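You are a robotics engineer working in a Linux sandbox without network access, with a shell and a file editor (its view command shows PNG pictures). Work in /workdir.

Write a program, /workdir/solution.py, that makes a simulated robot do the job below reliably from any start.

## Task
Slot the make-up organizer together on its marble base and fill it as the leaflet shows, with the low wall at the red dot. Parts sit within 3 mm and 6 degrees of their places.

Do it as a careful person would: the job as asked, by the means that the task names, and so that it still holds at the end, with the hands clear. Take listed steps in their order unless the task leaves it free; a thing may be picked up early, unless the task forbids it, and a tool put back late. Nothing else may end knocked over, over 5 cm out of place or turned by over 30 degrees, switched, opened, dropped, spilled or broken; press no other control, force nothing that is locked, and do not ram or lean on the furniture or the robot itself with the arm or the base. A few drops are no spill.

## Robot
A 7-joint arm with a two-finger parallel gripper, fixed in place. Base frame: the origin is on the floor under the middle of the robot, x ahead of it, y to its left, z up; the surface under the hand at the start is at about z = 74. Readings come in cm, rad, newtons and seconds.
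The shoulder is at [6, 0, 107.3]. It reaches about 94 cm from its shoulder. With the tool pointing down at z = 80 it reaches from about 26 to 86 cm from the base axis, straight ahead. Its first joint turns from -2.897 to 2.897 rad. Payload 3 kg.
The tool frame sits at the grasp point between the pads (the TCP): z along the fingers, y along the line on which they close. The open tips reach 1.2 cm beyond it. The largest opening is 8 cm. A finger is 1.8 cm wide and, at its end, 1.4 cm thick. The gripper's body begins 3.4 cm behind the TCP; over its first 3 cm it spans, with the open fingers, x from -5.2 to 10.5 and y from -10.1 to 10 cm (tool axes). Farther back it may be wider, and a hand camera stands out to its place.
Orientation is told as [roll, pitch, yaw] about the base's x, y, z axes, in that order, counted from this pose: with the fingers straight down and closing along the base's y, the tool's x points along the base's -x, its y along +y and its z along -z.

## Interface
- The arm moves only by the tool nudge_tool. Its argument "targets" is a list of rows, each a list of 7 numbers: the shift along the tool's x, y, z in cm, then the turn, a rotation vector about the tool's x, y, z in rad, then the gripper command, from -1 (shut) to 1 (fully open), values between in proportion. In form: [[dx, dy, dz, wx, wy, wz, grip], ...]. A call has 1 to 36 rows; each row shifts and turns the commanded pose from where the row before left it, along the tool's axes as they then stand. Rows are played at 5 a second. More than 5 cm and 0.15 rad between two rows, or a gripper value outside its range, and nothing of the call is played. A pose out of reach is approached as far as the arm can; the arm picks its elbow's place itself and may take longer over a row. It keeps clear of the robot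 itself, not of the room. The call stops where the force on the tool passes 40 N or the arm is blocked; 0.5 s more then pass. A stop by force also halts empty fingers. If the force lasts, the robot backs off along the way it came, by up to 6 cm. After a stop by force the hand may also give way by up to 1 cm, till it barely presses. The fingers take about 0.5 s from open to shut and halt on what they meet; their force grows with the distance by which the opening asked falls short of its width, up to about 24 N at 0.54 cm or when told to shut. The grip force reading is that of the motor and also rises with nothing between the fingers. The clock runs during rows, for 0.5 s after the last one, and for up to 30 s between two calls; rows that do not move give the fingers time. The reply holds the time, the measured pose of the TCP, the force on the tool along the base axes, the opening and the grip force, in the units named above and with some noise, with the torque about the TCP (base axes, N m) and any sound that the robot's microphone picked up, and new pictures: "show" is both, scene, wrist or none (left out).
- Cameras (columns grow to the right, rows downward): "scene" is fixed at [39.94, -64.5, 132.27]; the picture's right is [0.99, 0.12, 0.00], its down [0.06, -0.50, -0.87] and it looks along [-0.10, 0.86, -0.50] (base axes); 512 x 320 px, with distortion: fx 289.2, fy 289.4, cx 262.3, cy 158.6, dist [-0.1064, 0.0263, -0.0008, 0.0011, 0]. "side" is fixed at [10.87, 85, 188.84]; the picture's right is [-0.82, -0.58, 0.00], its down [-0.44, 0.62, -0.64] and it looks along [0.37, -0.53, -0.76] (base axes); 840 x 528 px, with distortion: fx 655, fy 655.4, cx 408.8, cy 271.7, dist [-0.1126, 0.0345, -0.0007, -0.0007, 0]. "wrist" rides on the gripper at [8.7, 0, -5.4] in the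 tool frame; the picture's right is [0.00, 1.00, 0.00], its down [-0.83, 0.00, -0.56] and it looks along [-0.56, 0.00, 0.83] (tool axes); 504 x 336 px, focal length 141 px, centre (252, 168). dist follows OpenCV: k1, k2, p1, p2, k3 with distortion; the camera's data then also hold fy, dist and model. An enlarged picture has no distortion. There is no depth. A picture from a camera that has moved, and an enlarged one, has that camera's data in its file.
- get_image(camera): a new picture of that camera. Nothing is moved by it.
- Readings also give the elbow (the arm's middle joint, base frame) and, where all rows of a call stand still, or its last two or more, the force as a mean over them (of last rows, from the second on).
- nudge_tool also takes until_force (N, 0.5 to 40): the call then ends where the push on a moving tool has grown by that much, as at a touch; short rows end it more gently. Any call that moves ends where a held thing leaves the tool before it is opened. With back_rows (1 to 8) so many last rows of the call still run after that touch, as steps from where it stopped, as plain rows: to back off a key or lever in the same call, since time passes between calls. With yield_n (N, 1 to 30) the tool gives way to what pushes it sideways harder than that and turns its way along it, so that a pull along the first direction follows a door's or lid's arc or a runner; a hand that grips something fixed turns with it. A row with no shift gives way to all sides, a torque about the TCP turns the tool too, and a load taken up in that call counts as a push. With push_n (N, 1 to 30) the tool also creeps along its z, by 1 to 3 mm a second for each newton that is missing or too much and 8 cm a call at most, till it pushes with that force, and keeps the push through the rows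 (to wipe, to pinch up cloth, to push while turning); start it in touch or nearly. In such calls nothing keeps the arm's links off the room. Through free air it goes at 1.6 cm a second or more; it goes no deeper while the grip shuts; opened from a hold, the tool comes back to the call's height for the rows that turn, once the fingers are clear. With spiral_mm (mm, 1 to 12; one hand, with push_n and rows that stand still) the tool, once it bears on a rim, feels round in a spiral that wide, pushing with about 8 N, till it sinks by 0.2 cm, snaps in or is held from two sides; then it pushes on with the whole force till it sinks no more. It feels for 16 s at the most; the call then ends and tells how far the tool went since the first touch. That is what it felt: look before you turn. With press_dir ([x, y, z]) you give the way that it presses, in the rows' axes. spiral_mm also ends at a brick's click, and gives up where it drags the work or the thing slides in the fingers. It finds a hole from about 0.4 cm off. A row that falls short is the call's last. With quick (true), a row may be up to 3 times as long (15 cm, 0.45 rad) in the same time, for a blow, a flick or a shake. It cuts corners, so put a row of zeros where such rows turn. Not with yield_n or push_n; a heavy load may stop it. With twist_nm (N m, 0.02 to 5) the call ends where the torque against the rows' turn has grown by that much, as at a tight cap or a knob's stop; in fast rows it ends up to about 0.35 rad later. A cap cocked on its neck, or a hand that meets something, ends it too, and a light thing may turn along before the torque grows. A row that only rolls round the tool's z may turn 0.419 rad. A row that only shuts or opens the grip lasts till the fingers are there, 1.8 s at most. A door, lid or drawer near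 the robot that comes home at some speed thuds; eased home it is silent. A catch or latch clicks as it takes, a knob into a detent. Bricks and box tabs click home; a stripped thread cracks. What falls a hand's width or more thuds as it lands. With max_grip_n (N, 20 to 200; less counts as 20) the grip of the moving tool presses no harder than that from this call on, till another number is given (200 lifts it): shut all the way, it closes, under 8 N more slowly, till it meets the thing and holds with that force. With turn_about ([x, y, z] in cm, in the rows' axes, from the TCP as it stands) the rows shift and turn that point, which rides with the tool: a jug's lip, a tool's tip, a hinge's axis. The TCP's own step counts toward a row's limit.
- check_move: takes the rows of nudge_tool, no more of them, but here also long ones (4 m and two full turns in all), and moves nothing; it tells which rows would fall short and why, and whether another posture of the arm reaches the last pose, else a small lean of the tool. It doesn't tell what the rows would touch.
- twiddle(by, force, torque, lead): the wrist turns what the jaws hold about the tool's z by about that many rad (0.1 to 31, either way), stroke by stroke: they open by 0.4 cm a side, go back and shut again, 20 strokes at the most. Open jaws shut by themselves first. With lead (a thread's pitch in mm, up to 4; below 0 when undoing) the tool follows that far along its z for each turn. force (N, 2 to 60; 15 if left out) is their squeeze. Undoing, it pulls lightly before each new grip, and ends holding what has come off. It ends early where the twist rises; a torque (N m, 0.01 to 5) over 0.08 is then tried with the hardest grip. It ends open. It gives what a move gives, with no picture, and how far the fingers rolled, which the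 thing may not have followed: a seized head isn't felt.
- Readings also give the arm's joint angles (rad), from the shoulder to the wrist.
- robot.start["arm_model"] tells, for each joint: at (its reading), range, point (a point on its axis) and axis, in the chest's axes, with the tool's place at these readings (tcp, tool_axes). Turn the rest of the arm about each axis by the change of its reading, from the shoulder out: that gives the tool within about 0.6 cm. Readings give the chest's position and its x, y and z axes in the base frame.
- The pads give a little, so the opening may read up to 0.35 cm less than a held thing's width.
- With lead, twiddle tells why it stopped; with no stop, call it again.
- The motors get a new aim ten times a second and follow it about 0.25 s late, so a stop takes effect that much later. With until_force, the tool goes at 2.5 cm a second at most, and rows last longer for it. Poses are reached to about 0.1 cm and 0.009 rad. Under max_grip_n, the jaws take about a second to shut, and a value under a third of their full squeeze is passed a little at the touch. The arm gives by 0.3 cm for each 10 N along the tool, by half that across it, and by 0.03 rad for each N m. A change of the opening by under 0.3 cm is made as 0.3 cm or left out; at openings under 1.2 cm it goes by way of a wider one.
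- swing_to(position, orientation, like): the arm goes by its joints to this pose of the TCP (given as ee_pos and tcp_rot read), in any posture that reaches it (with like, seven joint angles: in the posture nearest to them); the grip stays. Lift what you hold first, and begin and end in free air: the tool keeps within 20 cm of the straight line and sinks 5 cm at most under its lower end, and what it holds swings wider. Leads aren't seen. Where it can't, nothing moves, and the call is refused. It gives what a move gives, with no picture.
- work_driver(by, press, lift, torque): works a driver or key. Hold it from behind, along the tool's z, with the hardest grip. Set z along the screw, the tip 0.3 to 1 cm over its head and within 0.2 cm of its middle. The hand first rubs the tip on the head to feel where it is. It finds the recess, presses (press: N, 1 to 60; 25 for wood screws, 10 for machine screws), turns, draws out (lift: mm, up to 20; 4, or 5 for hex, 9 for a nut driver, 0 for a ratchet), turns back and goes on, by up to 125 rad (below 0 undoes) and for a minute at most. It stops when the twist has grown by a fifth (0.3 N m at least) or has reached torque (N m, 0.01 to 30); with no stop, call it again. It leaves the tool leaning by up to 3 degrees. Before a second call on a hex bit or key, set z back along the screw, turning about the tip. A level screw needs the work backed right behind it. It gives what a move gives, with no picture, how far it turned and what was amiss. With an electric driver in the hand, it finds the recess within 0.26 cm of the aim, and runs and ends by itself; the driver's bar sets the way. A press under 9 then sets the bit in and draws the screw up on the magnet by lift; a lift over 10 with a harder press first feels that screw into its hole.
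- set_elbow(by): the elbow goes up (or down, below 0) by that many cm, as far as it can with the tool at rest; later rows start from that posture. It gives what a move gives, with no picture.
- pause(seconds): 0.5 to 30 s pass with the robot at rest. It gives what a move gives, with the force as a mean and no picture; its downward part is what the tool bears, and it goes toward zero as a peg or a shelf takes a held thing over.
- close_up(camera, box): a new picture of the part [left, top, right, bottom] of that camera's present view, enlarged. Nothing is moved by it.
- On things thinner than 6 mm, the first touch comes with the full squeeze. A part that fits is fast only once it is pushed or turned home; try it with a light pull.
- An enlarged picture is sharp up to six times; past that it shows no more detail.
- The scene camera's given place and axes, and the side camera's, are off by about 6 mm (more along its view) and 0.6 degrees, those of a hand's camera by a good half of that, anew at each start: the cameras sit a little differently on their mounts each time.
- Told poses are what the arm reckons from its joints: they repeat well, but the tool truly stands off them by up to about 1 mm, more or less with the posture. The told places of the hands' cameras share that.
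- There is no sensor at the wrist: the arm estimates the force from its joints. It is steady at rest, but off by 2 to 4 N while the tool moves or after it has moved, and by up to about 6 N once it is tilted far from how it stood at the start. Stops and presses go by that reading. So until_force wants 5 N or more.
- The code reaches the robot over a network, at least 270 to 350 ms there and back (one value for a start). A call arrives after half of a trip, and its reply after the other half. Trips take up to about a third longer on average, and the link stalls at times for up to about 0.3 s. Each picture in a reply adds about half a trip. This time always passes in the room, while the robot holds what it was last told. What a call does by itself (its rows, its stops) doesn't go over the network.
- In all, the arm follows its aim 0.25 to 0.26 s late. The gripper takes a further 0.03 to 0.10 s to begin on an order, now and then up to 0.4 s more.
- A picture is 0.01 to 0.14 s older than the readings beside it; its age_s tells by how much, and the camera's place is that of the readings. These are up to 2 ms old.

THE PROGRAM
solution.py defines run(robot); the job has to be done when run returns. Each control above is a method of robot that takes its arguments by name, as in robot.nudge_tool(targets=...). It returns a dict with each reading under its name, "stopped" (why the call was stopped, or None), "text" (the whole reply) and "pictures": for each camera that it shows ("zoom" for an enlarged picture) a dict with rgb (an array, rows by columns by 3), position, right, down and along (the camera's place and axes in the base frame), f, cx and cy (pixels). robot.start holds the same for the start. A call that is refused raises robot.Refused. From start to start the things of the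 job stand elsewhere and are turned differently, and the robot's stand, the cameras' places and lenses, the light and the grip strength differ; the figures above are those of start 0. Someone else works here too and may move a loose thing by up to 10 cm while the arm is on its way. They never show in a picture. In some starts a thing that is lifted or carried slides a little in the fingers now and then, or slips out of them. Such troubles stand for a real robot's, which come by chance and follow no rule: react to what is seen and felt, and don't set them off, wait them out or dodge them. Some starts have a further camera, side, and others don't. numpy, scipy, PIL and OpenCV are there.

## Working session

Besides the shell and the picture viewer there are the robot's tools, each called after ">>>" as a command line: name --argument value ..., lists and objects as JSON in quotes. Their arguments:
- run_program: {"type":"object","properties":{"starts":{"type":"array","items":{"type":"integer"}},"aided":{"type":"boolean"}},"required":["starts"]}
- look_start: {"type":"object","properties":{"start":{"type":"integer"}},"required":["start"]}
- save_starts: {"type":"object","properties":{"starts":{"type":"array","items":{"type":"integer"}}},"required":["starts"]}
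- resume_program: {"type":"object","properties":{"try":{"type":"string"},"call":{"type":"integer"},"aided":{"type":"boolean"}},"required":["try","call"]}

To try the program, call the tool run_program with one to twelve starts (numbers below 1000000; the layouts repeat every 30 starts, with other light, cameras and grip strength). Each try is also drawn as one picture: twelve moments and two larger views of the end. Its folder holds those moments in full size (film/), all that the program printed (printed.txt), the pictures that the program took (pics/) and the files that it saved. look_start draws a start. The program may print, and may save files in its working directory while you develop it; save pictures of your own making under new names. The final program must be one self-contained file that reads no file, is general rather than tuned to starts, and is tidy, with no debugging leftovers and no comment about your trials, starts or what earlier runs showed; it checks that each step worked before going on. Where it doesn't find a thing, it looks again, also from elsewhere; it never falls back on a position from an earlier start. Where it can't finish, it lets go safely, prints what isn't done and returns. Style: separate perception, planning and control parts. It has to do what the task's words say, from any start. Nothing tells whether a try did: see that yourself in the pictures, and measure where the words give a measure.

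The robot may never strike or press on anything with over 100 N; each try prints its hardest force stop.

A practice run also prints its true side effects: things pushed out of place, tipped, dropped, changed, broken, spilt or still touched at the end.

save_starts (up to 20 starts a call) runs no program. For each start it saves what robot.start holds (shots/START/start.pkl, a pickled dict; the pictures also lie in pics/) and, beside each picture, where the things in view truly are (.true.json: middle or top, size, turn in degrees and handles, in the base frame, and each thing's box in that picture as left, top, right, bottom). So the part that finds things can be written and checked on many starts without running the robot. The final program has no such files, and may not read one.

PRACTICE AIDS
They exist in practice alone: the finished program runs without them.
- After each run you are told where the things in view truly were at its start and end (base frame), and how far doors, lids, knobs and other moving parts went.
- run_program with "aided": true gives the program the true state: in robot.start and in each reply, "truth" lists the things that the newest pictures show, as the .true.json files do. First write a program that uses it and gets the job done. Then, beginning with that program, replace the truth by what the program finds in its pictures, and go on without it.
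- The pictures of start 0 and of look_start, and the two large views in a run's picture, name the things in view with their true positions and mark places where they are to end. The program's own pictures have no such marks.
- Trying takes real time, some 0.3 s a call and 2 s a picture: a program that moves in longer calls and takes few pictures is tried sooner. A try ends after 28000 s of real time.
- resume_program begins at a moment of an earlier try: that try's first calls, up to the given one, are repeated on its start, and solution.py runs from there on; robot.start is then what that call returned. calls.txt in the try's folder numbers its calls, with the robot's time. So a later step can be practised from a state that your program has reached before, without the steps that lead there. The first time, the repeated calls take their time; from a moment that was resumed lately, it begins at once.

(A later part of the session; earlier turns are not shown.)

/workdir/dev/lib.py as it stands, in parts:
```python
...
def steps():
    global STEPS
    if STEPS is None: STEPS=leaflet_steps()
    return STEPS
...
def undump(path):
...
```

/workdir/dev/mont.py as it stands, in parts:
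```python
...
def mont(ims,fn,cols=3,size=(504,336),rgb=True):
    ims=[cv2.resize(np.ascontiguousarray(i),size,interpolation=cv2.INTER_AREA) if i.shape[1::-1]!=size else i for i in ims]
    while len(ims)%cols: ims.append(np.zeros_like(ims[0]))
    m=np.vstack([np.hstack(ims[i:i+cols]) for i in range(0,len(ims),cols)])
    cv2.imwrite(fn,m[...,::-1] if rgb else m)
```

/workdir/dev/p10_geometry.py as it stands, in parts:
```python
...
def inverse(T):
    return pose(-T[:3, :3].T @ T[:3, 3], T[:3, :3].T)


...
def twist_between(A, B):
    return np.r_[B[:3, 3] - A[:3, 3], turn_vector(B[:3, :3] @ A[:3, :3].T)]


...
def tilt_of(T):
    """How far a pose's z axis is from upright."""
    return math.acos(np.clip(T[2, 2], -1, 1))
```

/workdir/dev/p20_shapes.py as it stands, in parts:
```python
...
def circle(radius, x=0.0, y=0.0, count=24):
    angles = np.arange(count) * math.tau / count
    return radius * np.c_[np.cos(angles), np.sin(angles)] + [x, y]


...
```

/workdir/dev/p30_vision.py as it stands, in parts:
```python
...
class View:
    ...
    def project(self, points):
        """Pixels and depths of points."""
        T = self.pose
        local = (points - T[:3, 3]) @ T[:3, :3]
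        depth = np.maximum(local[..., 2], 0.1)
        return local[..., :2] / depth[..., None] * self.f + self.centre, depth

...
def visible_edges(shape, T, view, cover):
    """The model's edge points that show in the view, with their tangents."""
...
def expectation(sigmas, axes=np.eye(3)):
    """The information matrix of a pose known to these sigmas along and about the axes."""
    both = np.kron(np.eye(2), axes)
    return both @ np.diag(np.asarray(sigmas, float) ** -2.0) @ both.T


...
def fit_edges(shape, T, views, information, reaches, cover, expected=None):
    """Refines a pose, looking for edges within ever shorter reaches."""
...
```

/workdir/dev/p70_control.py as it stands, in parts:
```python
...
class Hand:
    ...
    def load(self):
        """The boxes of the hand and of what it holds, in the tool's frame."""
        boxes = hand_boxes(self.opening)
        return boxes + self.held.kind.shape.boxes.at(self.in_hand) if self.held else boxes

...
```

```bash
cd /workdir/dev; cat p80_work.py; cat t22.py; cat devtools.py
```

```text
# ======================================================================================
# Control: picking parts up and putting them in
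# ======================================================================================

class Fitter:
    """Carries out moves, checking each stage by sight and by feel."""

    NUDGES = 0.12 * np.array([0 * X, 0 * X, X, -X, Y, -Y])  # for one try at a seat after another

    def __init__(self, scout):
        self.scout, self.hand, self.planner = scout, scout.hand, scout.planner
        self.scene = scout.scene
        self.width, self.origin = None, None  # of the grip, and where the part was taken

    def check_hold(self):
        if self.hand.opening < min(self.width - 0.3, 0.6 * self.width):
            part, self.hand.held = self.hand.held, None
            self.scout.lose(part)
            self.scout.last_seen.append(self.origin)
            raise Trouble(f"the {part.kind.name} slipped out of the fingers")

    def confirm(self, part):
        """Looks at a part from just above it. Returns the small shift that it shows."""
        scene, kind = self.scene, part.kind
        wide = self.hand.picture(part.pose[:3, 3] + box_corners([-20, -20, -4], [20, 20, 6]))
        for other in scene.loose():
            cover = scene.obstacles(other)
            if (not other.kind.flat and clear_views(other, [wide], cover, 0.6)
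                    and other.kind.skin.share(other.pose, [wide], cover)[0] < 0.25):
                self.scout.lose(other)
        if self.scout.last_seen:
            SHOW('moved', [wide], [])  #DEV
            raise Trouble("a part has been moved")
        view = self.hand.picture(part.boxes.grown(0.5).corners())
        sigmas = [0.04, 0.15, 0.03, 0.03, 0.002, 0.005] if kind.flat else [0.15] * 3 + [0.01, 0.01, 0.03]
        sighting = refit(kind, part.pose, [view], scene.obstacles(part), sigmas)
        LOG('  pre c%.2f e%.2f' % (sighting.colour, sighting.edges), twist_between(part.pose, sighting.pose)); SHOW('pre', [view], [(kind.shape, sighting.pose)])  #DEV
        shift, angle = gap_between(part.pose, sighting.pose)
        if sighting.edges < 0.3 or shift > 0.6 or angle > 0.2:
            raise Trouble(f"the {kind.name} isn't as it was")
        change, part.pose = sighting.pose @ inverse(part.pose), sighting.pose
        return change

    def pick(self, move):
        hand, part, dock = self.hand, move.part, move.take
        hand.open_to(dock.opening)
        self.scout.go_to(dock.bare, dock.posture)
        change = self.confirm(part)
        way_back = hand.tool
        if hand.glide(change @ dock.tool, 1.0, until_force=10) and hand.settle(change @ dock.tool):
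            hand.open_to(0)
            hand.rest()
            LOG('  grip', hand.opening, hand.reply['gripper_force'], hand.force)  #DEV
            slack = 0.3 if dock.goal.actual is None else 0.3 + 0.42 * move.grasp.width
            if -0.38 < hand.opening - move.grasp.width < slack:
                self.width, self.origin, part.step = hand.opening, part.pose[:3, 3], None
                hand.hold(part, hand.tool @ inverse(move.grasp.tool))
                self.lift(dock.goal.lift)
                return
            hand.open_to(dock.opening)
        hand.glide(way_back, 1.0)
        raise Trouble(f"the {part.kind.name} could not be gripped")

    def lift(self, height):
        free = self.hand.shift(Z * height, 0.5, until_force=22)
        self.check_hold()
        if not free:
            raise Trouble(f"the {self.hand.held.kind.name} sticks")

    def measure_hold(self):
        """Measures how the part sits between the fingers. Returns the wrist camera's view."""
        hand, part = self.hand, self.hand.held
        hand.rest()
        self.check_hold()
        for _ in range(3):
            expected = part.pose
            views = [hand.picture(part.boxes.grown(0.8).corners(), 288),
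                     hand.room_picture(part.boxes.grown(3).corners())]
            sighting = fit_held(part.kind, expected, hand.tool, views, self.scene.obstacles(part))
            DUMP('held', kind=part.kind.name, T=expected, tool=hand.tool, views=views, cover=vars(self.scene.obstacles(part)), fit=sighting.pose, truth=hand.robot.get_image(camera='wrist').get('truth') if 'truth' in hand.reply else None); SHOW('held', views[1:], [(part.kind.shape, sighting.pose)])  #DEV
            hand.hold(part, sighting.pose)
            shift, angle = gap_between(expected, sighting.pose)
            if shift < 0.3 and angle < 0.06:
                break
        return views[0]

    def measure_seat(self, step, view):
        """The seat as it shows in the same pictures as the part that hangs over it."""
        scene, load = self.scene, self.hand.held.kind.shape.boxes.at(self.hand.held.pose)
        seat = scene.seat(step)
        views = [view, self.hand.picture(
            np.r_[step.kind.shape.boxes.at(seat).grown(2).corners(), load.corners()])]
        assembly = scene.assembly()
        cover = load.grown(0.05) + sum((p.boxes for p in scene.loose() if p is not self.hand.held), Boxes())
        base, share = best_fit(assembly, [scene.base], views,
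                               expectation([0.2, 0.2, 0.05, 0.002, 0.002, 0.01]),
                               [0.3, 0.15, 0.08, 0.05], cover)
        LOG('  assembly %.2f' % share, twist_between(scene.base, base)); SHOW('hover', views, [(step.kind.shape, self.hand.held.pose), (assembly, base)])  #DEV
        change = base @ inverse(scene.base) if share > 0.25 else np.eye(4)
        if step.host:
            host = scene.seated(step.host)
            sighting = refit(host.kind, change @ host.pose, views,
                             load + scene.obstacles(host, self.hand.held), [0.12, 0.12, 0.03, 0.003, 0.003, 0.02])
            LOG('  host c%.2f e%.2f' % (sighting.colour, sighting.edges), twist_between(host.pose, sighting.pose))  #DEV
            if sighting.edges > 0.3:
                change = sighting.pose @ inverse(host.pose)
        return change @ seat

    def lower(self, target, beyond):
        """Lowers the held part to a pose, or a little beyond if it meets nothing there.

        Returns how far above that pose it came to rest.
        """
        hand = self.hand
        hand.rest()
        bias, start = hand.force[2], (self.hand.held.pose - target)[2, 3]
        stops = [start - 0.8] * int(start > 2) + [0.35] + list(np.arange(0.1, -beyond - 0.11, -0.2))
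        for stop in stops if beyond else stops[:-1] + [0]:
            height = (self.hand.held.pose - target)[2, 3]
            if height < stop + 0.05:
                continue
            free = hand.shift(Z * (stop - height), 0.25, until_force=10)
            hand.rest()
            self.check_hold()
            push, reached = hand.force[2] - bias, (self.hand.held.pose - target)[2, 3]
            LOG('    down', twist_between(target, self.hand.held.pose)[:3], hand.force - bias * Z)  #DEV
            if push > 4:
                hand.shift(Z * round(push / 40, 1))
                break
            if not free:
                return max(reached - 0.4, stop)
        return reached

    def put(self, goals, step=None):
        """Brings the held part down to one of the goals over which it hangs, and lets go."""
        hand, part = self.hand, self.hand.held
        for nudge in self.NUDGES:
            view = self.measure_hold()
            if step:
                seat = nearest_turn(part.kind, self.measure_seat(step, view), self.hand.held.pose)
                goals = self.planner.seat_goals(step, seat)
            dock = self.planner.release(part, Grasp(inverse(self.hand.in_hand), self.width, 0), goals,
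                                        np.eye(4)[None])
            if dock is None:
                raise Trouble(f"the {part.kind.name} has shifted too far in the fingers")
            goal = dock.goal
            entry = shifted(dock.laden, nudge - 0.8 * Z)
            if not (hand.glide(shifted(entry, 0.5 * Z), 1.0, until_force=10) and hand.settle(entry)):
                raise Trouble(f"the {part.kind.name} met something")
            short = self.lower(shifted(goal.pose, Z * goal.drop), 0 if goal.drop else 0.9)
            LOG('  short %.2f drop %.1f' % (short, goal.drop))  #DEV
            if short < (0.3 if part.kind.flat else 0.9):
                self.let_go(dock)
                return
            self.lift(dock.laden[2, 3] - hand.tool[2, 3])
        raise Trouble(f"the {part.kind.name} doesn't go in")

    def let_go(self, dock):
        part, self.hand.held = self.hand.held, None
        part.pose = dock.goal.pose
        self.hand.open_to(dock.opening)
        self.hand.shift(dock.bare[:3, 3] - dock.tool[:3, 3], 0.8, until_force=15)
        self.hand.rest()

    def check_result(self, part, step):
        """Looks from where the hand has withdrawn to, and from all sides if there is doubt."""
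        view = self.hand.picture(part.boxes.grown(0.5).corners())
        along = 0.04 if part.kind.flat else 0.12
        sighting = refit(part.kind, part.pose, [view], self.scene.obstacles(part),
                         [along, 0.12, 0.12, 0.03, 0.01, 0.02])
        LOG('  done c%.2f e%.2f' % (sighting.colour, sighting.edges), twist_between(part.pose, sighting.pose)); SHOW('done', [view], [(part.kind.shape, sighting.pose)])  #DEV
        part.pose = sighting.pose
        self.scene.record(part, step)
        part.handy = tilt_of(part.pose) < 0.1
        if not sighting.convincing or (step and not self.scene.in_place(part, step)):
            views = self.scout.look_around(part.pose[:3, 3], 9)
            SHOW('doubt', views, [(part.kind.shape, part.pose)])  #DEV
            self.scout.review(views)

    def carry(self, dock):
        try:
            self.scout.go_to(dock.laden, dock.posture)
        finally:
            self.check_hold()

    def perform(self, move):
        LOG('== ' + move.part.kind.name, 'to seat' if move.step else 'aside', 'rough' if move.take.goal.actual is not None else '', 'from', move.part.pose[:3, 3], 'to', move.leave.goal.pose[:3, 3], 'pad', move.grasp.tool[:3, 3], 'tilts %.0f %.0f' % tuple(180 - math.degrees(tilt_of(d.tool)) for d in (move.take, move.leave)), 'cost %.1f %.1f' % (move.take.cost, move.leave.cost))  #DEV
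        self.pick(move)
        self.carry(move.leave)
        self.put([move.leave.goal], move.step)
        self.check_result(move.part, move.step)

    def unload(self):
        """Frees the hand, by putting what it holds on a free spot if that can be done."""
        part, grasp = self.hand.held, Grasp(inverse(self.hand.in_hand), self.width, 0)
        docks = (self.planner.release(part, grasp, self.planner.rest_goals(part, standing),
                                      part.kind.symmetries) for standing in (True, False))
        dock = next(filter(None, docks), None)
        if dock is None:
            raise Trouble(f"there is no place to leave the {part.kind.name}")
        self.carry(dock)
        self.put([dock.goal])
        self.check_result(part, None)


# ======================================================================================
# The job
# ======================================================================================

TABLE = 74.0
MOST_TROUBLES = 8  # at one step
MOST_MOVES = 70


class Job:
    def __init__(self, robot):
        self.hand, self.scene, self.steps = Hand(robot), Scene(TABLE), leaflet_steps()
        self.planner = Planner(self.hand.arm, self.scene)
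        self.scout = Scout(self.hand, self.planner, self.steps)
        self.fitter = Fitter(self.scout)

    def undone(self):
        return [step for step in self.steps if not self.scene.seated(step)]

    def advance(self, step):
        """Makes one move towards a step."""
        if self.hand.held:
            self.fitter.unload()
        if self.scout.last_seen or step.kind in self.scout.missing():
            self.scout.search()
        if self.undone()[0] is not step:
            return
        move = self.planner.next_move(step)
        if move is None:
            for part in self.scene.loose():
                if part.kind is step.kind and part in self.scene.parts:
                    self.scout.review(self.scout.look_around(part.pose[:3, 3], 12))
            raise Trouble(f"there is no way to bring the {step.kind.name} to its place")
        try:
            self.fitter.perform(move)
        except Trouble:
            move.part.troubles += 1
            if not self.hand.held and not self.scout.last_seen:
                self.scout.review(self.scout.look_around(move.part.pose[:3, 3], 10))
            raise

    def assemble(self):
        self.scout.survey()
        if self.scout.missing():
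            self.scout.search()
        troubles = dict.fromkeys(self.steps, 0)
        for _ in range(MOST_MOVES):
            if not self.undone():
                views = self.scout.look_around(self.scene.base[:3, 3] + 4 * Z, 12)
                SHOW('final', views, [(self.scene.assembly(), self.scene.base)])  #DEV
                self.scout.review(views)
                if not self.undone():
                    return
            step = self.undone()[0]
            try:
                self.advance(step)
            except Trouble as trouble:
                LOG('TROUBLE', trouble); print('%.0f' % self.hand.reply['clock'], trouble)  #DEV
                troubles[step] += 1
                if troubles[step] >= MOST_TROUBLES:
                    raise

    def finish(self):
        self.hand.shift(6 * Z, until_force=10)


def run(robot):
    job = Job(robot)
    try:
        job.assemble()
    except Trouble as trouble:
        print(f"Stopped: {trouble}.")
    job.finish()
    undone = [step.kind.name for step in job.undone()]
    print("Not done: " + ", ".join(undone) if undone else "The organizer is assembled and filled.")
from lib import *
import collections
K={s.kind.name:s.kind for s in steps()}
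rows=collections.defaultdict(list)
for f in sorted(glob.glob('../runs/015*/d*held.pkl')):
    D=pickle.load(open(f,'rb')); T=D['T']; F=D['fit']; tool=D['tool']
    tr=[t for t in (D['truth'] or []) if np.linalg.norm(np.subtract(t['centre'],F[:3,3]))<2.5]
    d=twist_between(inverse(tool)@T,inverse(tool)@F)
    e=F[:3,3]-tr[0]['centre'] if tr else np.full(3,np.nan)
    big=np.linalg.norm(d[:3])>.3 or abs(d[4])>.04
    if big or (tr and np.abs(e).max()>.33): print(f[13:26],D['kind'][:9].ljust(9),'moved',d[[0,2,4]],'err',e,'tilt %.0f'%math.degrees(tilt_of(F)),tr[0]['tilt'] if tr else '')
    rows[D['kind']].append(e)
for k,v in rows.items(): print(k.ljust(16),len(v),np.nanmedian(v,0),np.nanstd(v,0))
import pickle as _pk, time as _time
np.set_printoptions(precision=3,suppress=True,linewidth=200)
_T0=_time.time(); _N=[0]
def LOG(*a):
    with open('log.txt','a') as f: print('%4.0f'%(_time.time()-_T0),*a,file=f)
def SHOW(name,views,items,cover=None):
    for v in views:
        im=v.rgb.copy()
        for (shape,T),col in zip(items,itertools.cycle([(0,255,0),(255,0,255),(0,255,255)])):
            P,_=visible_edges(shape,T,v,v.robot+(cover if cover is not None else Boxes()))
            for u in v.project(P)[0]: cv2.circle(im,tuple(int(round(c*16)) for c in u),8,col,-1,cv2.LINE_AA,4)
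        cv2.putText(im,'%d %s'%(_N[0],name),(3,12),0,.45,(255,255,0),1)
        cv2.imwrite('v%03d_%s.jpg'%(_N[0],name.replace(' ','_')),im[...,::-1]); _N[0]+=1
def DUMP(name,**k):
    k['views']=[dict(rgb=cv2.imencode('.png',v.rgb)[1],f=v.f,centre=v.centre,told=v.told,error=v.camera.error,cast=v.camera.cast,mount=v.camera.told_mount,robot=vars(v.robot)) for v in k['views']]
    _pk.dump(k,open('d%03d_%s.pkl'%(_N[0],name),'wb'))
```

```bash
cd /workdir/dev; cat p40_find.py; cat lib.py; cat mv.py; cat t21.py
```

```text
# ======================================================================================
# Perception: finding parts by their colours, wherever and however they lie
# ======================================================================================

# log(red / green) and log(green / blue) against the marble, and log brightness
PALETTE = {
    "white": (0, 0, 5.0), "mat": (-0.15, -0.18, 4.5), "black": (0.05, 0.03, 3.6),
    "hole": (0.2, 0.26, 3.5), "pale": (0.15, 0.24, 4.7), "dark": (0.25, 0.18, 4.15),
    "peach": (0.2, 0.18, 4.8), "pink": (0.29, 0.02, 4.7), "red": (1.05, -0.22, 4.2),
    "orange": (0.58, 0.45, 4.5), "purple": (0.42, -0.55, 4.3), "gold": (0.1, 0.6, 4.1),
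    "yellow": (0.17, 0.9, 4.6), "teal": (-0.8, -0.05, 4.4),
}
COLOURS = list(PALETTE)
WOODS = ("pale", "dark", "peach")  # these look alike
PLAIN = ("white", "hole", "gold")  # these are no help in spotting a part


def tints(rgb):
    """The coordinates of pixels in which the palette is given."""
    red, green, blue = np.moveaxis(np.log(np.asarray(rgb, "f4") + 8), -1, 0)
    return np.stack([red - green, green - blue, (red + green + blue) / 3], -1)


def likeness(view):
    """For each colour of the palette, how well each pixel suits it: 1 for the best one."""
    if view.likeness is None:
        values = tints(cv2.GaussianBlur(view.rgb, (0, 0), 1.0)) - view.camera.cast.astype("f4")
        scores = []
        for *chroma, light in PALETTE.values():
            depth, hue = math.hypot(*chroma), math.atan2(chroma[1], chroma[0])
            sigmas = np.array([0.035 + 0.22 * depth, 0.035 + 0.07 * depth, 0.45])
            offsets = cv2.transform(values - np.float32([*chroma, light]),
                                    turn(-Z * hue) / sigmas[:, None])
            scores.append(-2 * np.log1p(cv2.transform(offsets ** 2, np.full((1, 3), 0.2)))
                          - 0.3 * math.log(sigmas.prod()))
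        scores = np.array(scores, "f4")
        view.likeness = (255 * np.exp(scores - np.maximum(scores.max(0), -1.5))).astype("u1")
    return view.likeness


def suits(view, rays, colours):
    """How well what lies along rays (by axis first) suits these colours, and whether it shows."""
    x, y, depth = np.tensordot(view.pose[:3, :3].T.astype("f4"), rays, 1)
    scale = np.float32(view.f) / np.maximum(depth, 0.1)
    column, row = (values * scale + np.float32(centre + 0.5)
                   for values, centre in zip((x, y), view.centre))
    height, width = view.rgb.shape[:2]
    inside = (column > 0) & (column < width) & (row > 0) & (row < height)
    pixels = (row.astype("i4") * width + column.astype("i4")) * inside
    return likeness(view).take(pixels + colours * height * width) / np.float32(255), inside


class Skin:
    """A sample of the coloured points of a shape."""

    def __init__(self, shape, count=260):
        chosen = np.random.default_rng(0).permutation(len(shape.skin))[:count]
        self.shape, self.points = shape, shape.skin[chosen, 0]
        self.normals = shape.skin[chosen, 1] * len(shape.skin) / len(chosen)
        self.colours = np.array([COLOURS.index(shape.colours[i]) for i in chosen])
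        self.cues = {colour: self.spine(colour) for colour in dict.fromkeys(shape.colours)
                     if colour not in PLAIN}

    def spine(self, colour):
        """Points along the middle of what has this colour."""
        points = self.points[self.colours == COLOURS.index(colour)]
        low, high = points.min(0), points.max(0)
        half = np.eye(3)[(high - low).argmax()] * ((high - low).max() / 2 - 1)
        count = 1 + int(half.max() / 0.9)
        return (low + high) / 2 + np.linspace(-half, half, count) * (count > 1)

    def areas(self, poses, views, hiding=None):
        """For each pose, the area that shows with the right colour, and all the area that shows."""
        rotations = poses[:, :3, :3].transpose(1, 0, 2)
        points = (rotations @ self.points.T + poses[:, :3, 3].T[..., None]).astype("f4")
        normals = (rotations @ self.normals.T).astype("f4")
        total = np.zeros((2, len(poses)))
        for view in views:
            rays = points - view.eye.astype("f4")[:, None, None]
            right, shown = suits(view, rays, self.colours)
            if hiding is not None:
                shown &= ~(hiding + view.robot).hide(points.reshape(3, -1).T, view.eye)
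            area = np.maximum(-(rays * normals).sum(0), 0) / np.sqrt((rays ** 2).sum(0)) * shown
            total += (area * right).sum(1), area.sum(1)
        return total

    def merits(self, poses, views):
        right, shown = self.areas(poses, views)
        return right - 0.5 * shown

    def share(self, T, views, cover):
        """The share of the visible skin that has the right colour, and that skin's area."""
        own = self.shape.boxes.grown(-0.15).at(T)
        right, shown = self.areas(T[None], views, cover + own)[:, 0]
        return right / max(shown, 1e-6), shown


def colour_blobs(colours, views, cover, low, high, radius, count):
    """Points in a region that have one of these colours from every side, the best first."""
    ticks = [np.arange(a, b, 1.0) for a, b in zip(low, high)]
    grid = np.stack(np.meshgrid(*ticks, indexing="ij"), -1)
    points = grid.reshape(-1, 3)
    values, seen = [], []
    for view in views:
        right, inside = suits(view, (points - view.eye).T.astype("f4"), np.unique(colours)[:, None])
        values.append(right.max(0))
        seen.append(inside)
    values, seen = np.array(values), np.array(seen)
    likely = np.flatnonzero(((values > 0.5) & seen).sum(0) >= 2)
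    likely = likely[cover.distance(points[likely]) > 0.6 * (radius - 1)]
    for view, row in zip(views, seen):
        row[likely] &= ~(cover + view.robot).hide(points[likely], view.eye)
    scores = np.zeros(len(points))
    scores[likely] = ((values * seen).sum(0) / (seen.sum(0) + 0.5))[likely] ** 2
    scores = scores.reshape(grid.shape[:3])
    scores = (ndimage.gaussian_filter(scores, 0.45 * radius)
              - 1.5 * ndimage.gaussian_filter(scores, radius + 1.5)).ravel()
    blobs = []
    while len(blobs) < count and scores.max() > 0.06:
        blobs.append(points[scores.argmax()])
        scores[np.linalg.norm(points - blobs[-1], axis=1) < radius + 2.5] = 0
    return blobs


def align_skin(skin, T, views, sigmas, rounds=6):
    """Moves a pose to where the skin best covers its colours, by a narrowing random search."""
    rng, sigmas = np.random.default_rng(1), np.array(sigmas, float)
    for _ in range(rounds):
        twists = rng.normal(size=(90, 6)) * sigmas
        poses = np.tile(T, (len(twists), 1, 1))
        poses[:, :3, :3] = Rotation.from_rotvec(twists[:, 3:]).as_matrix() @ T[:3, :3]
        poses[:, :3, 3] += twists[:, :3]
        elite = twists[np.argsort(-skin.merits(poses, views))[:12]]
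        T = twisted(T, elite.mean(0))
        sigmas = 0.5 * sigmas + 0.5 * np.sqrt((elite ** 2).mean(0))
    return T


@dataclass
class Sighting:
    kind: Kind
    pose: np.ndarray
    colour: float  # the share of its skin that has the right colour
    edges: float  # the share of its edges that were found
    evidence: float  # how much of the pictures it explains

    @property
    def convincing(self):
        return self.colour > 0.35 and self.edges > 0.36 and self.colour + self.edges > 1.1

    @property
    def possible(self):
        """Enough for a part that was there a moment ago, in whatever light."""
        return self.edges > 0.33 and (self.colour > 0.2 or self.kind.flat)


def judge(kind, T, views, cover):
    """How well the pictures bear out a pose. A holder is turned over if its hole says so."""
    def sighting(T):
        colour, area = kind.skin.share(T, views, cover)
        hits = edge_hits(kind.shape, T, views, cover)
        evidence = 0.3 * area * (colour - 0.5) + kind.shape.spacing * (hits - 0.35).sum()
        return Sighting(kind, T, colour, hits.sum() / max(len(hits), 1), evidence / len(views))

    found = sighting(T)
    if kind.hollow:
        over = sighting(T @ pose(rotation=turn(X * math.pi)))
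        if over.evidence > found.evidence + 0.6 * np.sign(T[2, 2] + 0.5):
            return over
    return found


def views_of(point, views, cover, count=5):
    """The sharpest views that show a point."""
    chosen = [view for view in views if view.contains(view.project(point)[0], 6)
              and not (cover + view.robot).hide(point[None], view.eye)[0]]
    return sorted(chosen, key=lambda view: np.linalg.norm(view.eye - point) / view.f)[:count]


LEVEL = [0.7, 0.7, 0.05, 0.004, 0.004, 0.14]  # how unsure the pose of a part on the flat is
ANYHOW = [0.6, 0.6, 0.6, 0.14, 0.14, 0.14]


def sight(kind, T, views, cover):
    """Fits a part that is roughly at T: first as lying level there, then as lying anyhow."""
    found = []
    for sigmas in (LEVEL, ANYHOW):
        fitted = align_skin(kind.skin, T, views, sigmas) if found else T
        fitted = fit_edges(kind.shape, fitted, views, expectation(sigmas), [0.7, 0.5, 0.35], cover)
        fitted = fit_edges(kind.shape, fitted, views, expectation([0.4] * 3 + [0.1] * 3),
                           [0.35, 0.25, 0.15, 0.12], cover)
        found.append(judge(kind, fitted, views, cover))
        if found[0].edges > 0.62 or found[0].colour < 0.5:
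            break
    return max(found, key=lambda sighting: sighting.evidence)


def sightings_at(point, cues, views, cover, floor):
    """The ways in which a part could lie at a point; a cue is a kind and its colour there."""
    views = views_of(point, views, cover)
    if len(views) < 2:
        return []
    guesses = []
    for kind, colour in cues:
        for stance in kind.stances:
            turns = len(kind.symmetries) if abs(stance[2, 2]) > 0.5 else 1
            rotations = [turn(Z * yaw) @ stance for yaw in np.arange(0, math.tau / turns, 0.262)]
            poses = np.array([pose(point + offset - R @ spot, R) for R in rotations
                              for spot in kind.skin.cues[colour] for offset in (0 * X, X, -X, Y, -Y)])
            heights, lowest = poses[:, 2, 3], floor + np.abs(stance[2]) @ kind.shape.size / 2
            poses[:, 2, 3] = np.where(heights < lowest + 2.5, lowest, heights)
            T = align_skin(kind.skin, poses[kind.skin.merits(poses, views).argmax()], views, LEVEL)
            if kind.shape.boxes.at(T).gap(cover) > -1.5 - kind.sunk:
                guesses.append((kind.skin.merits(T[None], views)[0], kind, T))
    least = 0.6 * max([merit for merit, _, _ in guesses] + [0])
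    return [sight(kind, T, views, cover) for merit, kind, T in guesses if merit > least]


def find_parts(kinds, views, scene, low, high):
    """Looks in a region for as many parts of each kind as the list names."""
    families, found, wanted = {}, [], list(kinds)
    for kind in kinds:
        for colour in kind.skin.cues:
            families.setdefault("wood" if colour in WOODS else colour, []).append((kind, colour))
    sightings, cover = [], scene.obstacles()
    for name, members in families.items():
        cues = list(dict.fromkeys(members))
        for point in colour_blobs([COLOURS.index(colour) for _, colour in members], views, cover,
                                  low, high, 2.4 if name == "wood" else 1.0, len(members) + 5):
            sightings += sightings_at(point, cues, views, cover, scene.floor(point))
    for sighting in sorted(sightings, key=lambda sighting: -sighting.evidence):
        boxes = sighting.kind.shape.boxes.at(sighting.pose)
        slack = sighting.kind.sunk + 0.55
        if sighting.convincing and sighting.kind in wanted and -slack < boxes.gap(cover) < 0.6:
            wanted.remove(sighting.kind)
            found.append(sighting)
            cover += boxes
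        elif sighting.edges > .36 and boxes.gap(cover) > -slack:  #DEV
            LOG('  rejected', sighting.kind.name, sighting.pose[:3, 3], '%.2f %.2f gap %.2f' % (sighting.colour, sighting.edges, boxes.gap(cover)))  #DEV
    return found
import pickle,sys,glob,os,time
sys.path.insert(0,'/workdir/dev')
for _f in sorted(glob.glob('/workdir/dev/p[0-9][0-9]_*.py')): exec(compile(open(_f).read(),_f,'exec'))
from mont import mont
def toolpose(p,e): return pose(p,Rotation.from_euler('xyz',e).as_matrix()@TOOL_DOWN)
NOMINAL=pose([8.7,0,-5.32],np.array([[0,1,0],[-.8290,0,-.5592],[-.5592,0,.8290]]).T)
def dataset(path):
    D=pickle.load(open(path,'rb')); P=D['pics']
    cam=Camera('wrist',dict(P[1],f=141.4,cx=252,cy=168),toolpose(P[1]['ee'],P[1]['rot']))
    V={}
    for p in P:
        v=View(p,cam,(finger_boxes(p['opening'])+HAND_BODY).at(toolpose(p['ee'],p['rot']))); v.raw=p; V.setdefault(p['tag'],[]).append(v)
    return cam,V,D
def draw(view,items,cover=None,col=(0,255,0)):
    im=view.rgb.copy()
    for shape,T in items:
        P,_=visible_edges(shape,T,view,cover if cover is not None else Boxes())
        for u in view.project(P)[0]: cv2.circle(im,tuple(int(round(v*16)) for v in u),8,col,-1,cv2.LINE_AA,4)
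    return im
SETS=sorted(glob.glob('/workdir/runs/00[89]_start*/data.pkl'))
def truth_shape(t,cache={}):
    n=t['name']
    if n not in cache:
        cache[n]=(white_wall_shape(t['size'][2]) if 'white' in n else pink_wall_shape() if 'pink' in n else
          holder_shape(5.4,'pale',rectangle(1.12,1.12)) if 'pale' in n else holder_shape(7.4,'dark',circle(.72)) if 'dark' in n else
          bottle_shape() if 'bottle' in n else lipstick_shape(n.split()[1]))
    return cache[n]
def truth_pose(t): return pose(t['centre'],turn(Z*math.radians(t['yaw'])))
import json
def site_fixtures(scene,o):
    o=np.array([o[0]-63.6,o[1]-21,0])
    S=lambda a,b: Boxes.spanning(np.add(a,o),np.add(b,o))
    a=math.atan2(15.7,26.2)
    scene.fixtures.update(mat=S([48.9,-18,74],[80.1,60,74.8]),rack=S([50.55,36.3,74.8],[78.8,57.7,75.9]),stand=S([75.45,-14,74.8],[78.75,-4,77.8]),
      leaflet=Boxes(np.array([89.85+.3,22.2,87.1])+o,turn(Y*a),[.4,21.3,15.4]),wall=S([103.5,-150,74],[110,150,200]))
STEPS=None
def steps():
    global STEPS
    if STEPS is None: STEPS=leaflet_steps()
    return STEPS
def kind_of(n):
    K={s.kind.name:s.kind for s in steps()}; w=n.split()
    return K[f'{w[0]} wall' if 'white' in n else 'pink wall' if 'pink' in n else f'{w[0]} holder' if 'holder' in n else 'bottle' if 'bottle' in n else f'{w[1]} lipstick' if 'lipstick' in n else n]
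def layout_truth(n):
    th={}
    for f in glob.glob(f'/workdir/shots/{n%30}/pics/*.true.json'):
        d=json.load(open(f))
        for t in (d if isinstance(d,list) else d['things']): th[(t['name'],tuple(t['centre']))]=t
    return list(th.values())
def layout_scene(n,rng=np.random.default_rng(0)):
    T=layout_truth(n); low=[t for t in T if 'low' in t['name']][0]['centre']; o=[low[0]-5.3,low[1]-26]
    sc=Scene(74); sc.base=pose([*o,76.6]); site_fixtures(sc,o)
    for t in T:
        P=truth_pose(t)
        if t['tilt']>45: P=P@pose(rotation=turn(Y*math.pi/2) if rng.random()<.5 else turn(X*math.pi/2))
        sc.parts.append(Part(kind_of(t['name']),P))
    sc.parts+=[Part(kind_of('teal brush'),pose([o[0]+13.55,o[1]-33,82.65])),Part(kind_of('yellow brush'),pose([o[0]+13.55,o[1]-27,82.65]))]
    return sc
def LOG(*a): print(*a,flush=True)
np.set_printoptions(precision=2,suppress=True,linewidth=200)
def setup(si):
    cal=pickle.load(open('/workdir/dev/cal.pkl','rb'))
    s=SETS[si]; cam,V,D=dataset(s); cam.error,B=cal[s]; n=int(s.split('start')[1].split('/')[0])
    P=apply(B,np.random.default_rng(0).uniform([-7,-10,0],[7,10,0],(300,3)))
    cam.cast=np.median(np.concatenate([tints(sample(v.rgb,v.project(P)[0][None])[0]) for v in V['base']]),0)*[1,1,0]
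    return cam,V,D,B,n
def undump(path):
    D=pickle.load(open(path,'rb')); out=[]
    for d in D['views']:
        cam=Camera.__new__(Camera); cam.told_mount,cam.error,cam.cast=d['mount'],d['error'],d['cast']
        v=View.__new__(View); v.rgb=cv2.imdecode(d['rgb'],1); v.camera=cam; v.f=d['f']; v.centre=d['centre']; v.told=d['told']; v.robot=Boxes(**d['robot']); v.likeness=None; v._tensors={}; out.append(v)
    D['views']=out
    if 'cover' in D: D['cover']=Boxes(**D['cover'])
    return D
import sys,glob,cv2
sys.path.insert(0,'/workdir/dev')
from mont import mont
d=sorted(glob.glob(f'/workdir/runs/{sys.argv[1]}*'))[-1]; F=sorted(glob.glob(d+'/v*.jpg'))
sel=[]
for a in sys.argv[2:]:
    if '-' in a: i,j=map(int,a.split('-')); sel+=F[i:j+1]
    elif a.isdigit(): sel.append(F[int(a)])
    else: sel+=[f for f in F if a in f.split('/')[-1]]
sel=sel[:16]; n=len(sel)
mont([cv2.imread(f) for f in sel],'/workdir/pics/a.png',cols=2 if n<5 else 3 if n<10 else 4,size=(504,336) if n<10 else (378,252),rgb=False)
from lib import *
for n in map(int,sys.argv[1:]):
    st=pickle.load(open(f'../shots/{n}/start.pkl','rb')); sc=layout_scene(n); sc.furnish(sc.base); sc.fixtures.pop('wall'); sc.fixtures['leaflet']=leaflet_shape().boxes.at(sc.base@pose([18.6,-1+(n%5-2)*1.3,-2.6]))
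    sc.parts=[p for p in sc.parts if p.boxes.gap(sc.fixtures['leaflet'])>-.5 or print('overlap',p.kind.name) or 1]
    pl=Planner(Arm(st),sc); t0=time.time(); out=[]; LOG=lambda *a:None
    import lib; lib.LOG=lambda *a:None
    for s in steps():
        for k in range(6):
            t1=time.time(); m=pl.next_move(s)
            if m is None: out.append('FAIL:'+s.kind.name+str([p.pose[:2,3].round().tolist() for p in sc.loose() if p.kind is s.kind])); p=[p for p in sc.loose() if p.kind is s.kind][0]; p.pose=sc.seat(s); p.step=s; break
            p=m.part; c=m.grasp.cost+m.take.cost+m.leave.cost
            if not m.step or m.take.goal.actual is not None or c>12: out.append('%s%s%s(%.0f,%.0fs)'%('' if m.step else '>',p.kind.name[:4],'~' if m.take.goal.actual is not None else '',c,time.time()-t1))
            p.pose=m.leave.goal.pose; p.step=m.step; p.handy=tilt_of(p.pose)<.1
            if m.step: break
        else: out.append('LOOP'+s.kind.name)
    print(n,'%.0fs'%(time.time()-t0),*out,flush=True)
```

```bash
cd /workdir/dev; export OMP_NUM_THREADS=1 OPENBLAS_NUM_THREADS=1; cat mont.py; cat > t23.py <<'E'
from lib import *
K={s.kind.name:s.kind for s in steps()}
ims=[]
for f in sorted(glob.glob('../runs/015*/d*held.pkl')):
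    D=pickle.load(open(f,'rb'))
    if D['kind']!='bottle': continue
    D=undump(f); tr=[t for t in (D['truth'] or []) if 'bottle' in t['name']]
    print(f, 'exp',D['T'][:3,3],'fit',D['fit'][:3,3],tr and (tr[0]['centre'],tr[0]['tilt'],tr[0]['size']),'in hand',(inverse(D['T'])@D['tool'])[:3,3], 'tilt %.0f'%(180-math.degrees(tilt_of(D['tool']))), [v.rgb.shape for v in D['views']])
E
python3 t23.py; grep -h -A6 "== bottle" ../runs/015_start61/log.txt | head -40
```

```text
import cv2,numpy as np
def mont(ims,fn,cols=3,size=(504,336),rgb=True):
    ims=[cv2.resize(np.ascontiguousarray(i),size,interpolation=cv2.INTER_AREA) if i.shape[1::-1]!=size else i for i in ims]
    while len(ims)%cols: ims.append(np.zeros_like(ims[0]))
    m=np.vstack([np.hstack(ims[i:i+cols]) for i in range(0,len(ims),cols)])
    cv2.imwrite(fn,m[...,::-1] if rgb else m)
../runs/015_start30/d053_held.pkl exp [66.38 21.12 89.12] fit [66.39 21.25 89.09] ([66.4, 21.1, 89.1], 0, [4.8, 4.8, 11.2]) in hand [-1.58  0.    2.59] tilt 15 [(336, 504, 3), (320, 512, 3)]
../runs/015_start33/d050_held.pkl exp [71.45 21.19 89.21] fit [71.48 21.1  89.42] ([71.5, 21.1, 89.4], 0, [4.8, 4.8, 11.2]) in hand [-0.   0.   2.6] tilt 0 [(336, 504, 3), (320, 512, 3)]
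../runs/015_start35/d061_held.pkl exp [66.24 20.9  88.98] fit [66.19 20.83 88.9 ] ([66.3, 20.7, 89.1], 2, [4.8, 4.8, 11.2]) in hand [-0.21  0.    2.51] tilt 45 [(336, 504, 3), (320, 512, 3)]
../runs/015_start40/d065_held.pkl exp [71.32  5.99 89.12] fit [71.28  5.94 89.4 ] ([71.3, 5.9, 89.5], 0, [4.8, 4.8, 11.2]) in hand [0.  0.  2.6] tilt 0 [(336, 504, 3), (320, 512, 3)]
../runs/015_start44/d059_held.pkl exp [71.38  5.94 89.19] fit [71.38  5.83 89.11] ([71.4, 5.7, 89.1], 1, [4.8, 4.8, 11.2]) in hand [-0.18  0.    2.54] tilt 38 [(336, 504, 3), (320, 512, 3)]
../runs/015_start45/d050_held.pkl exp [66.29 15.98 89.06] fit [66.29 16.1  89.17] ([66.3, 16.0, 89.3], 0, [4.8, 4.8, 11.2]) in hand [ 0.  -0.   2.6] tilt 0 [(336, 504, 3), (320, 512, 3)]
../runs/015_start57/d053_held.pkl exp [71.44 15.94 89.13] fit [71.51 15.81 89.34] ([71.4, 16.0, 89.3], 1, [4.8, 4.8, 11.2]) in hand [0.  0.  2.6] tilt 0 [(336, 504, 3), (320, 512, 3)]
../runs/015_start58/d066_held.pkl exp [66.36  0.89 89.15] fit [66.28  1.06 89.44] ([66.3, 1.0, 89.5], 0, [4.8, 4.8, 11.2]) in hand [-0.  -0.   2.6] tilt 0 [(336, 504, 3), (320, 512, 3)]
../runs/015_start58/d067_held.pkl exp [66.28  1.06 89.44] fit [66.27  1.03 89.49] ([66.3, 1.0, 89.5], 0, [4.8, 4.8, 11.2]) in hand [0.2  0.07 2.31] tilt 0 [(336, 504, 3), (320, 512, 3)]
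../runs/015_start61/d069_held.pkl exp [66.4   0.99 89.1 ] fit [66.35  0.89 89.45] ([66.4, 1.0, 89.5], 0, [4.8, 4.8, 11.2]) in hand [1.58 0.   2.59] tilt 15 [(336, 504, 3), (320, 512, 3)]
../runs/015_start61/d070_held.pkl exp [66.35  0.89 89.45] fit [66.34  0.9  89.46] ([66.4, 1.0, 89.5], 0, [4.8, 4.8, 11.2]) in hand [ 1.68 -0.05  2.24] tilt 15 [(336, 504, 3), (320, 512, 3)]
../runs/015_start85/d054_held.pkl exp [66.36 21.13 89.13] fit [66.39 21.06 89.21] ([66.4, 21.1, 89.4], 1, [4.8, 4.8, 11.2]) in hand [-0.  -0.   2.6] tilt 0 [(336, 504, 3), (320, 512, 3)]
 903 == bottle to seat  from [ 34.908 -11.549  79.574] to [66.382  0.965 82.105] pad [1.578 0.    2.59 ] tilts 15 15 cost 0.8 0.2
 907   pre c0.77 e0.88 [ 0.051  0.036 -0.347 -0.005  0.004  0.003]
 910   grip 4.75 22.2 [1.2 0.6 1.4]
 922   held firm 0.89 0.64 18.9 [ 0.089  0.047 -0.046 -0.003] slid 0.92 0.75 24.7 [ 0.187  0.053 -0.308 -0.   ]
 928   held firm 0.92 0.74 24.4 [-0.006  0.005 -0.012  0.   ] slid 0.92 0.74 24.3 [-0.006  0.005 -0.013  0.   ]
 931   assembly 0.65 [ 0.007 -0.107  0.089  0.002 -0.003 -0.005]
 931 TROUBLE the bottle has shifted too far in the fingers
```

```bash
cd /workdir/dev; export OMP_NUM_THREADS=1 OPENBLAS_NUM_THREADS=1; cat > t23.py <<'E'
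from lib import *
K={s.kind.name:s.kind for s in steps()}
ims=[]
for f in ['../runs/015_start61/d069_held.pkl','../runs/015_start44/d059_held.pkl']:
    D=undump(f); k=K['bottle']
    for v in D['views']:
        ims.append(cv2.resize(v.rgb,None,fx=1.5,fy=1.5,interpolation=cv2.INTER_CUBIC))
mont(ims,'../pics/a.png',cols=2,size=(756,504))
E
python3 t23.py; ls ../runs/015_start61/ | grep -n pre | head -20
```

```text
31:v004_pre.jpg
37:v010_pre.jpg
43:v016_pre.jpg
49:v022_pre.jpg
54:v027_pre.jpg
59:v032_pre.jpg
64:v037_pre.jpg
69:v042_pre.jpg
78:v051_pre.jpg
81:v054_pre.jpg
84:v057_pre.jpg
95:v068_pre.jpg
```

View /workdir/pics/a.png

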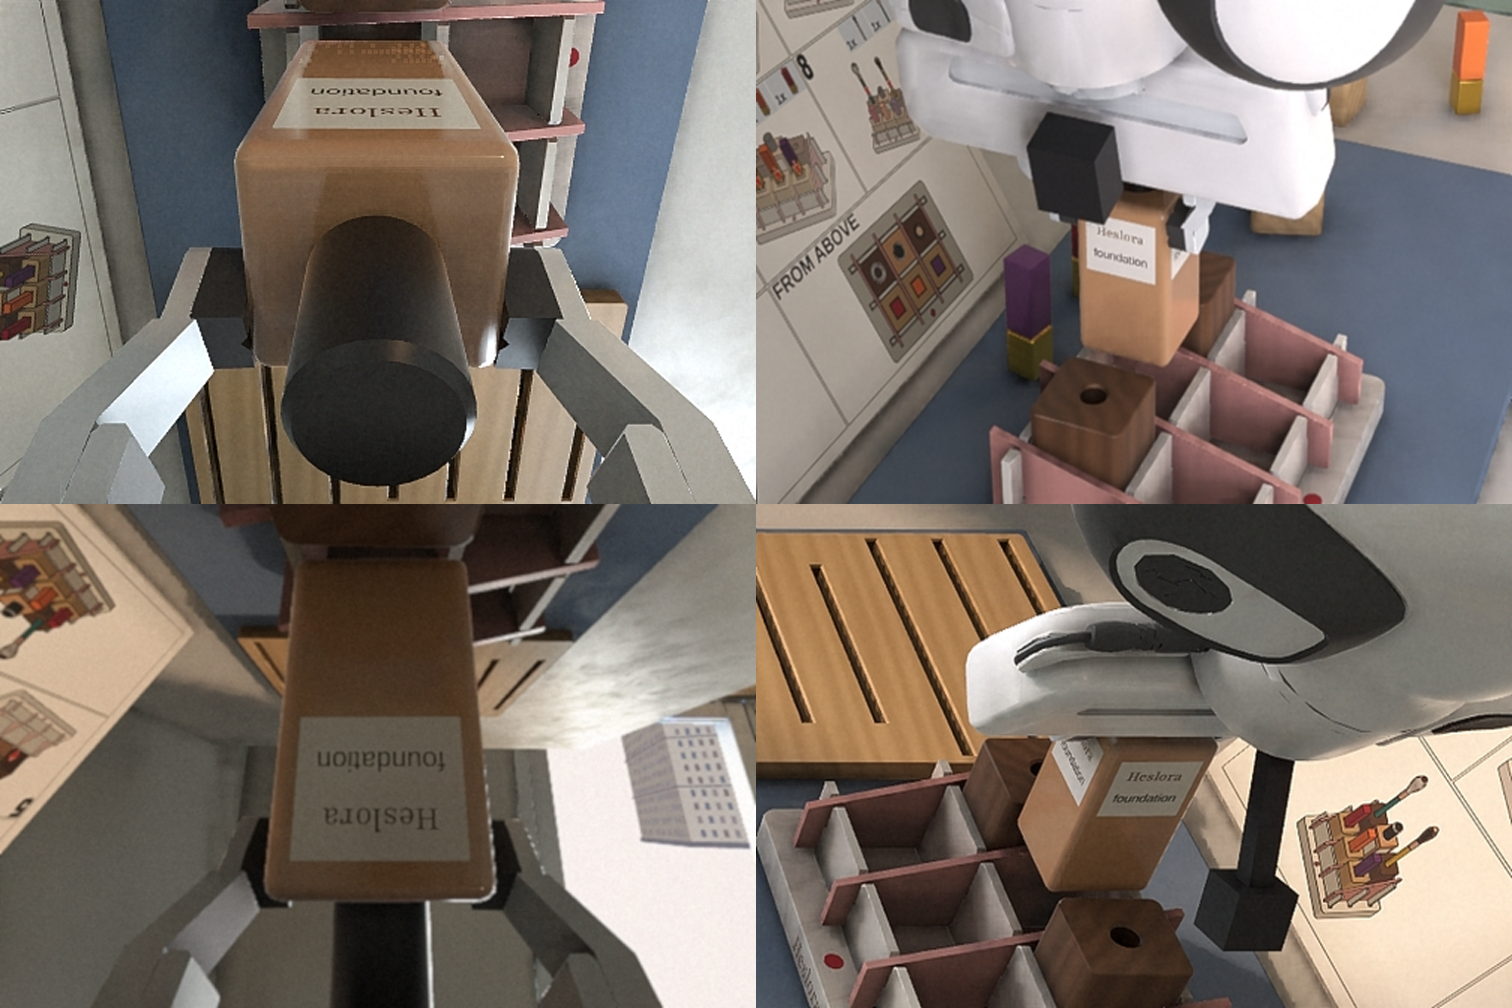

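```bash
cd /workdir/dev; export OMP_NUM_THREADS=1 OPENBLAS_NUM_THREADS=1; cat > t23.py <<'E'
from lib import *
K={s.kind.name:s.kind for s in steps()}
ims=[]
def big(v,items,cover,s=2):
    im=cv2.resize(v.rgb,None,fx=s,fy=s,interpolation=cv2.INTER_CUBIC)
    for shape,T in items:
        P,_=visible_edges(shape,T,v,cover)
        for u in v.project(P)[0]: cv2.circle(im,tuple(int(round(((c+.5)*s-.5)*16)) for c in u),20,(0,255,0),-1,cv2.LINE_AA,4)
    return im
for f in ['../runs/015_start61/d070_held.pkl','../runs/015_start44/d059_held.pkl','../runs/015_start45/d050_held.pkl']:
    D=undump(f); k=K['bottle']; v=D['views'][0]
    T=fit_edges(k.shape,D['fit'],[v],expectation([.2]*3+[.01]*3),[.15,.1,.05,.05],D['cover'])
    print(twist_between(D['fit'],T))
    ims.append(big(v,[(k.shape,T)],v.robot)[:,200:800])
mont(ims,'../pics/a.png',cols=3,size=(600,672))
E
python3 t23.py
```

```text
[-0.    0.02 -0.12  0.   -0.    0.  ]
[-0.01 -0.11  0.01 -0.01 -0.01 -0.  ]
[ 0.02 -0.07  0.03 -0.    0.    0.  ]
```

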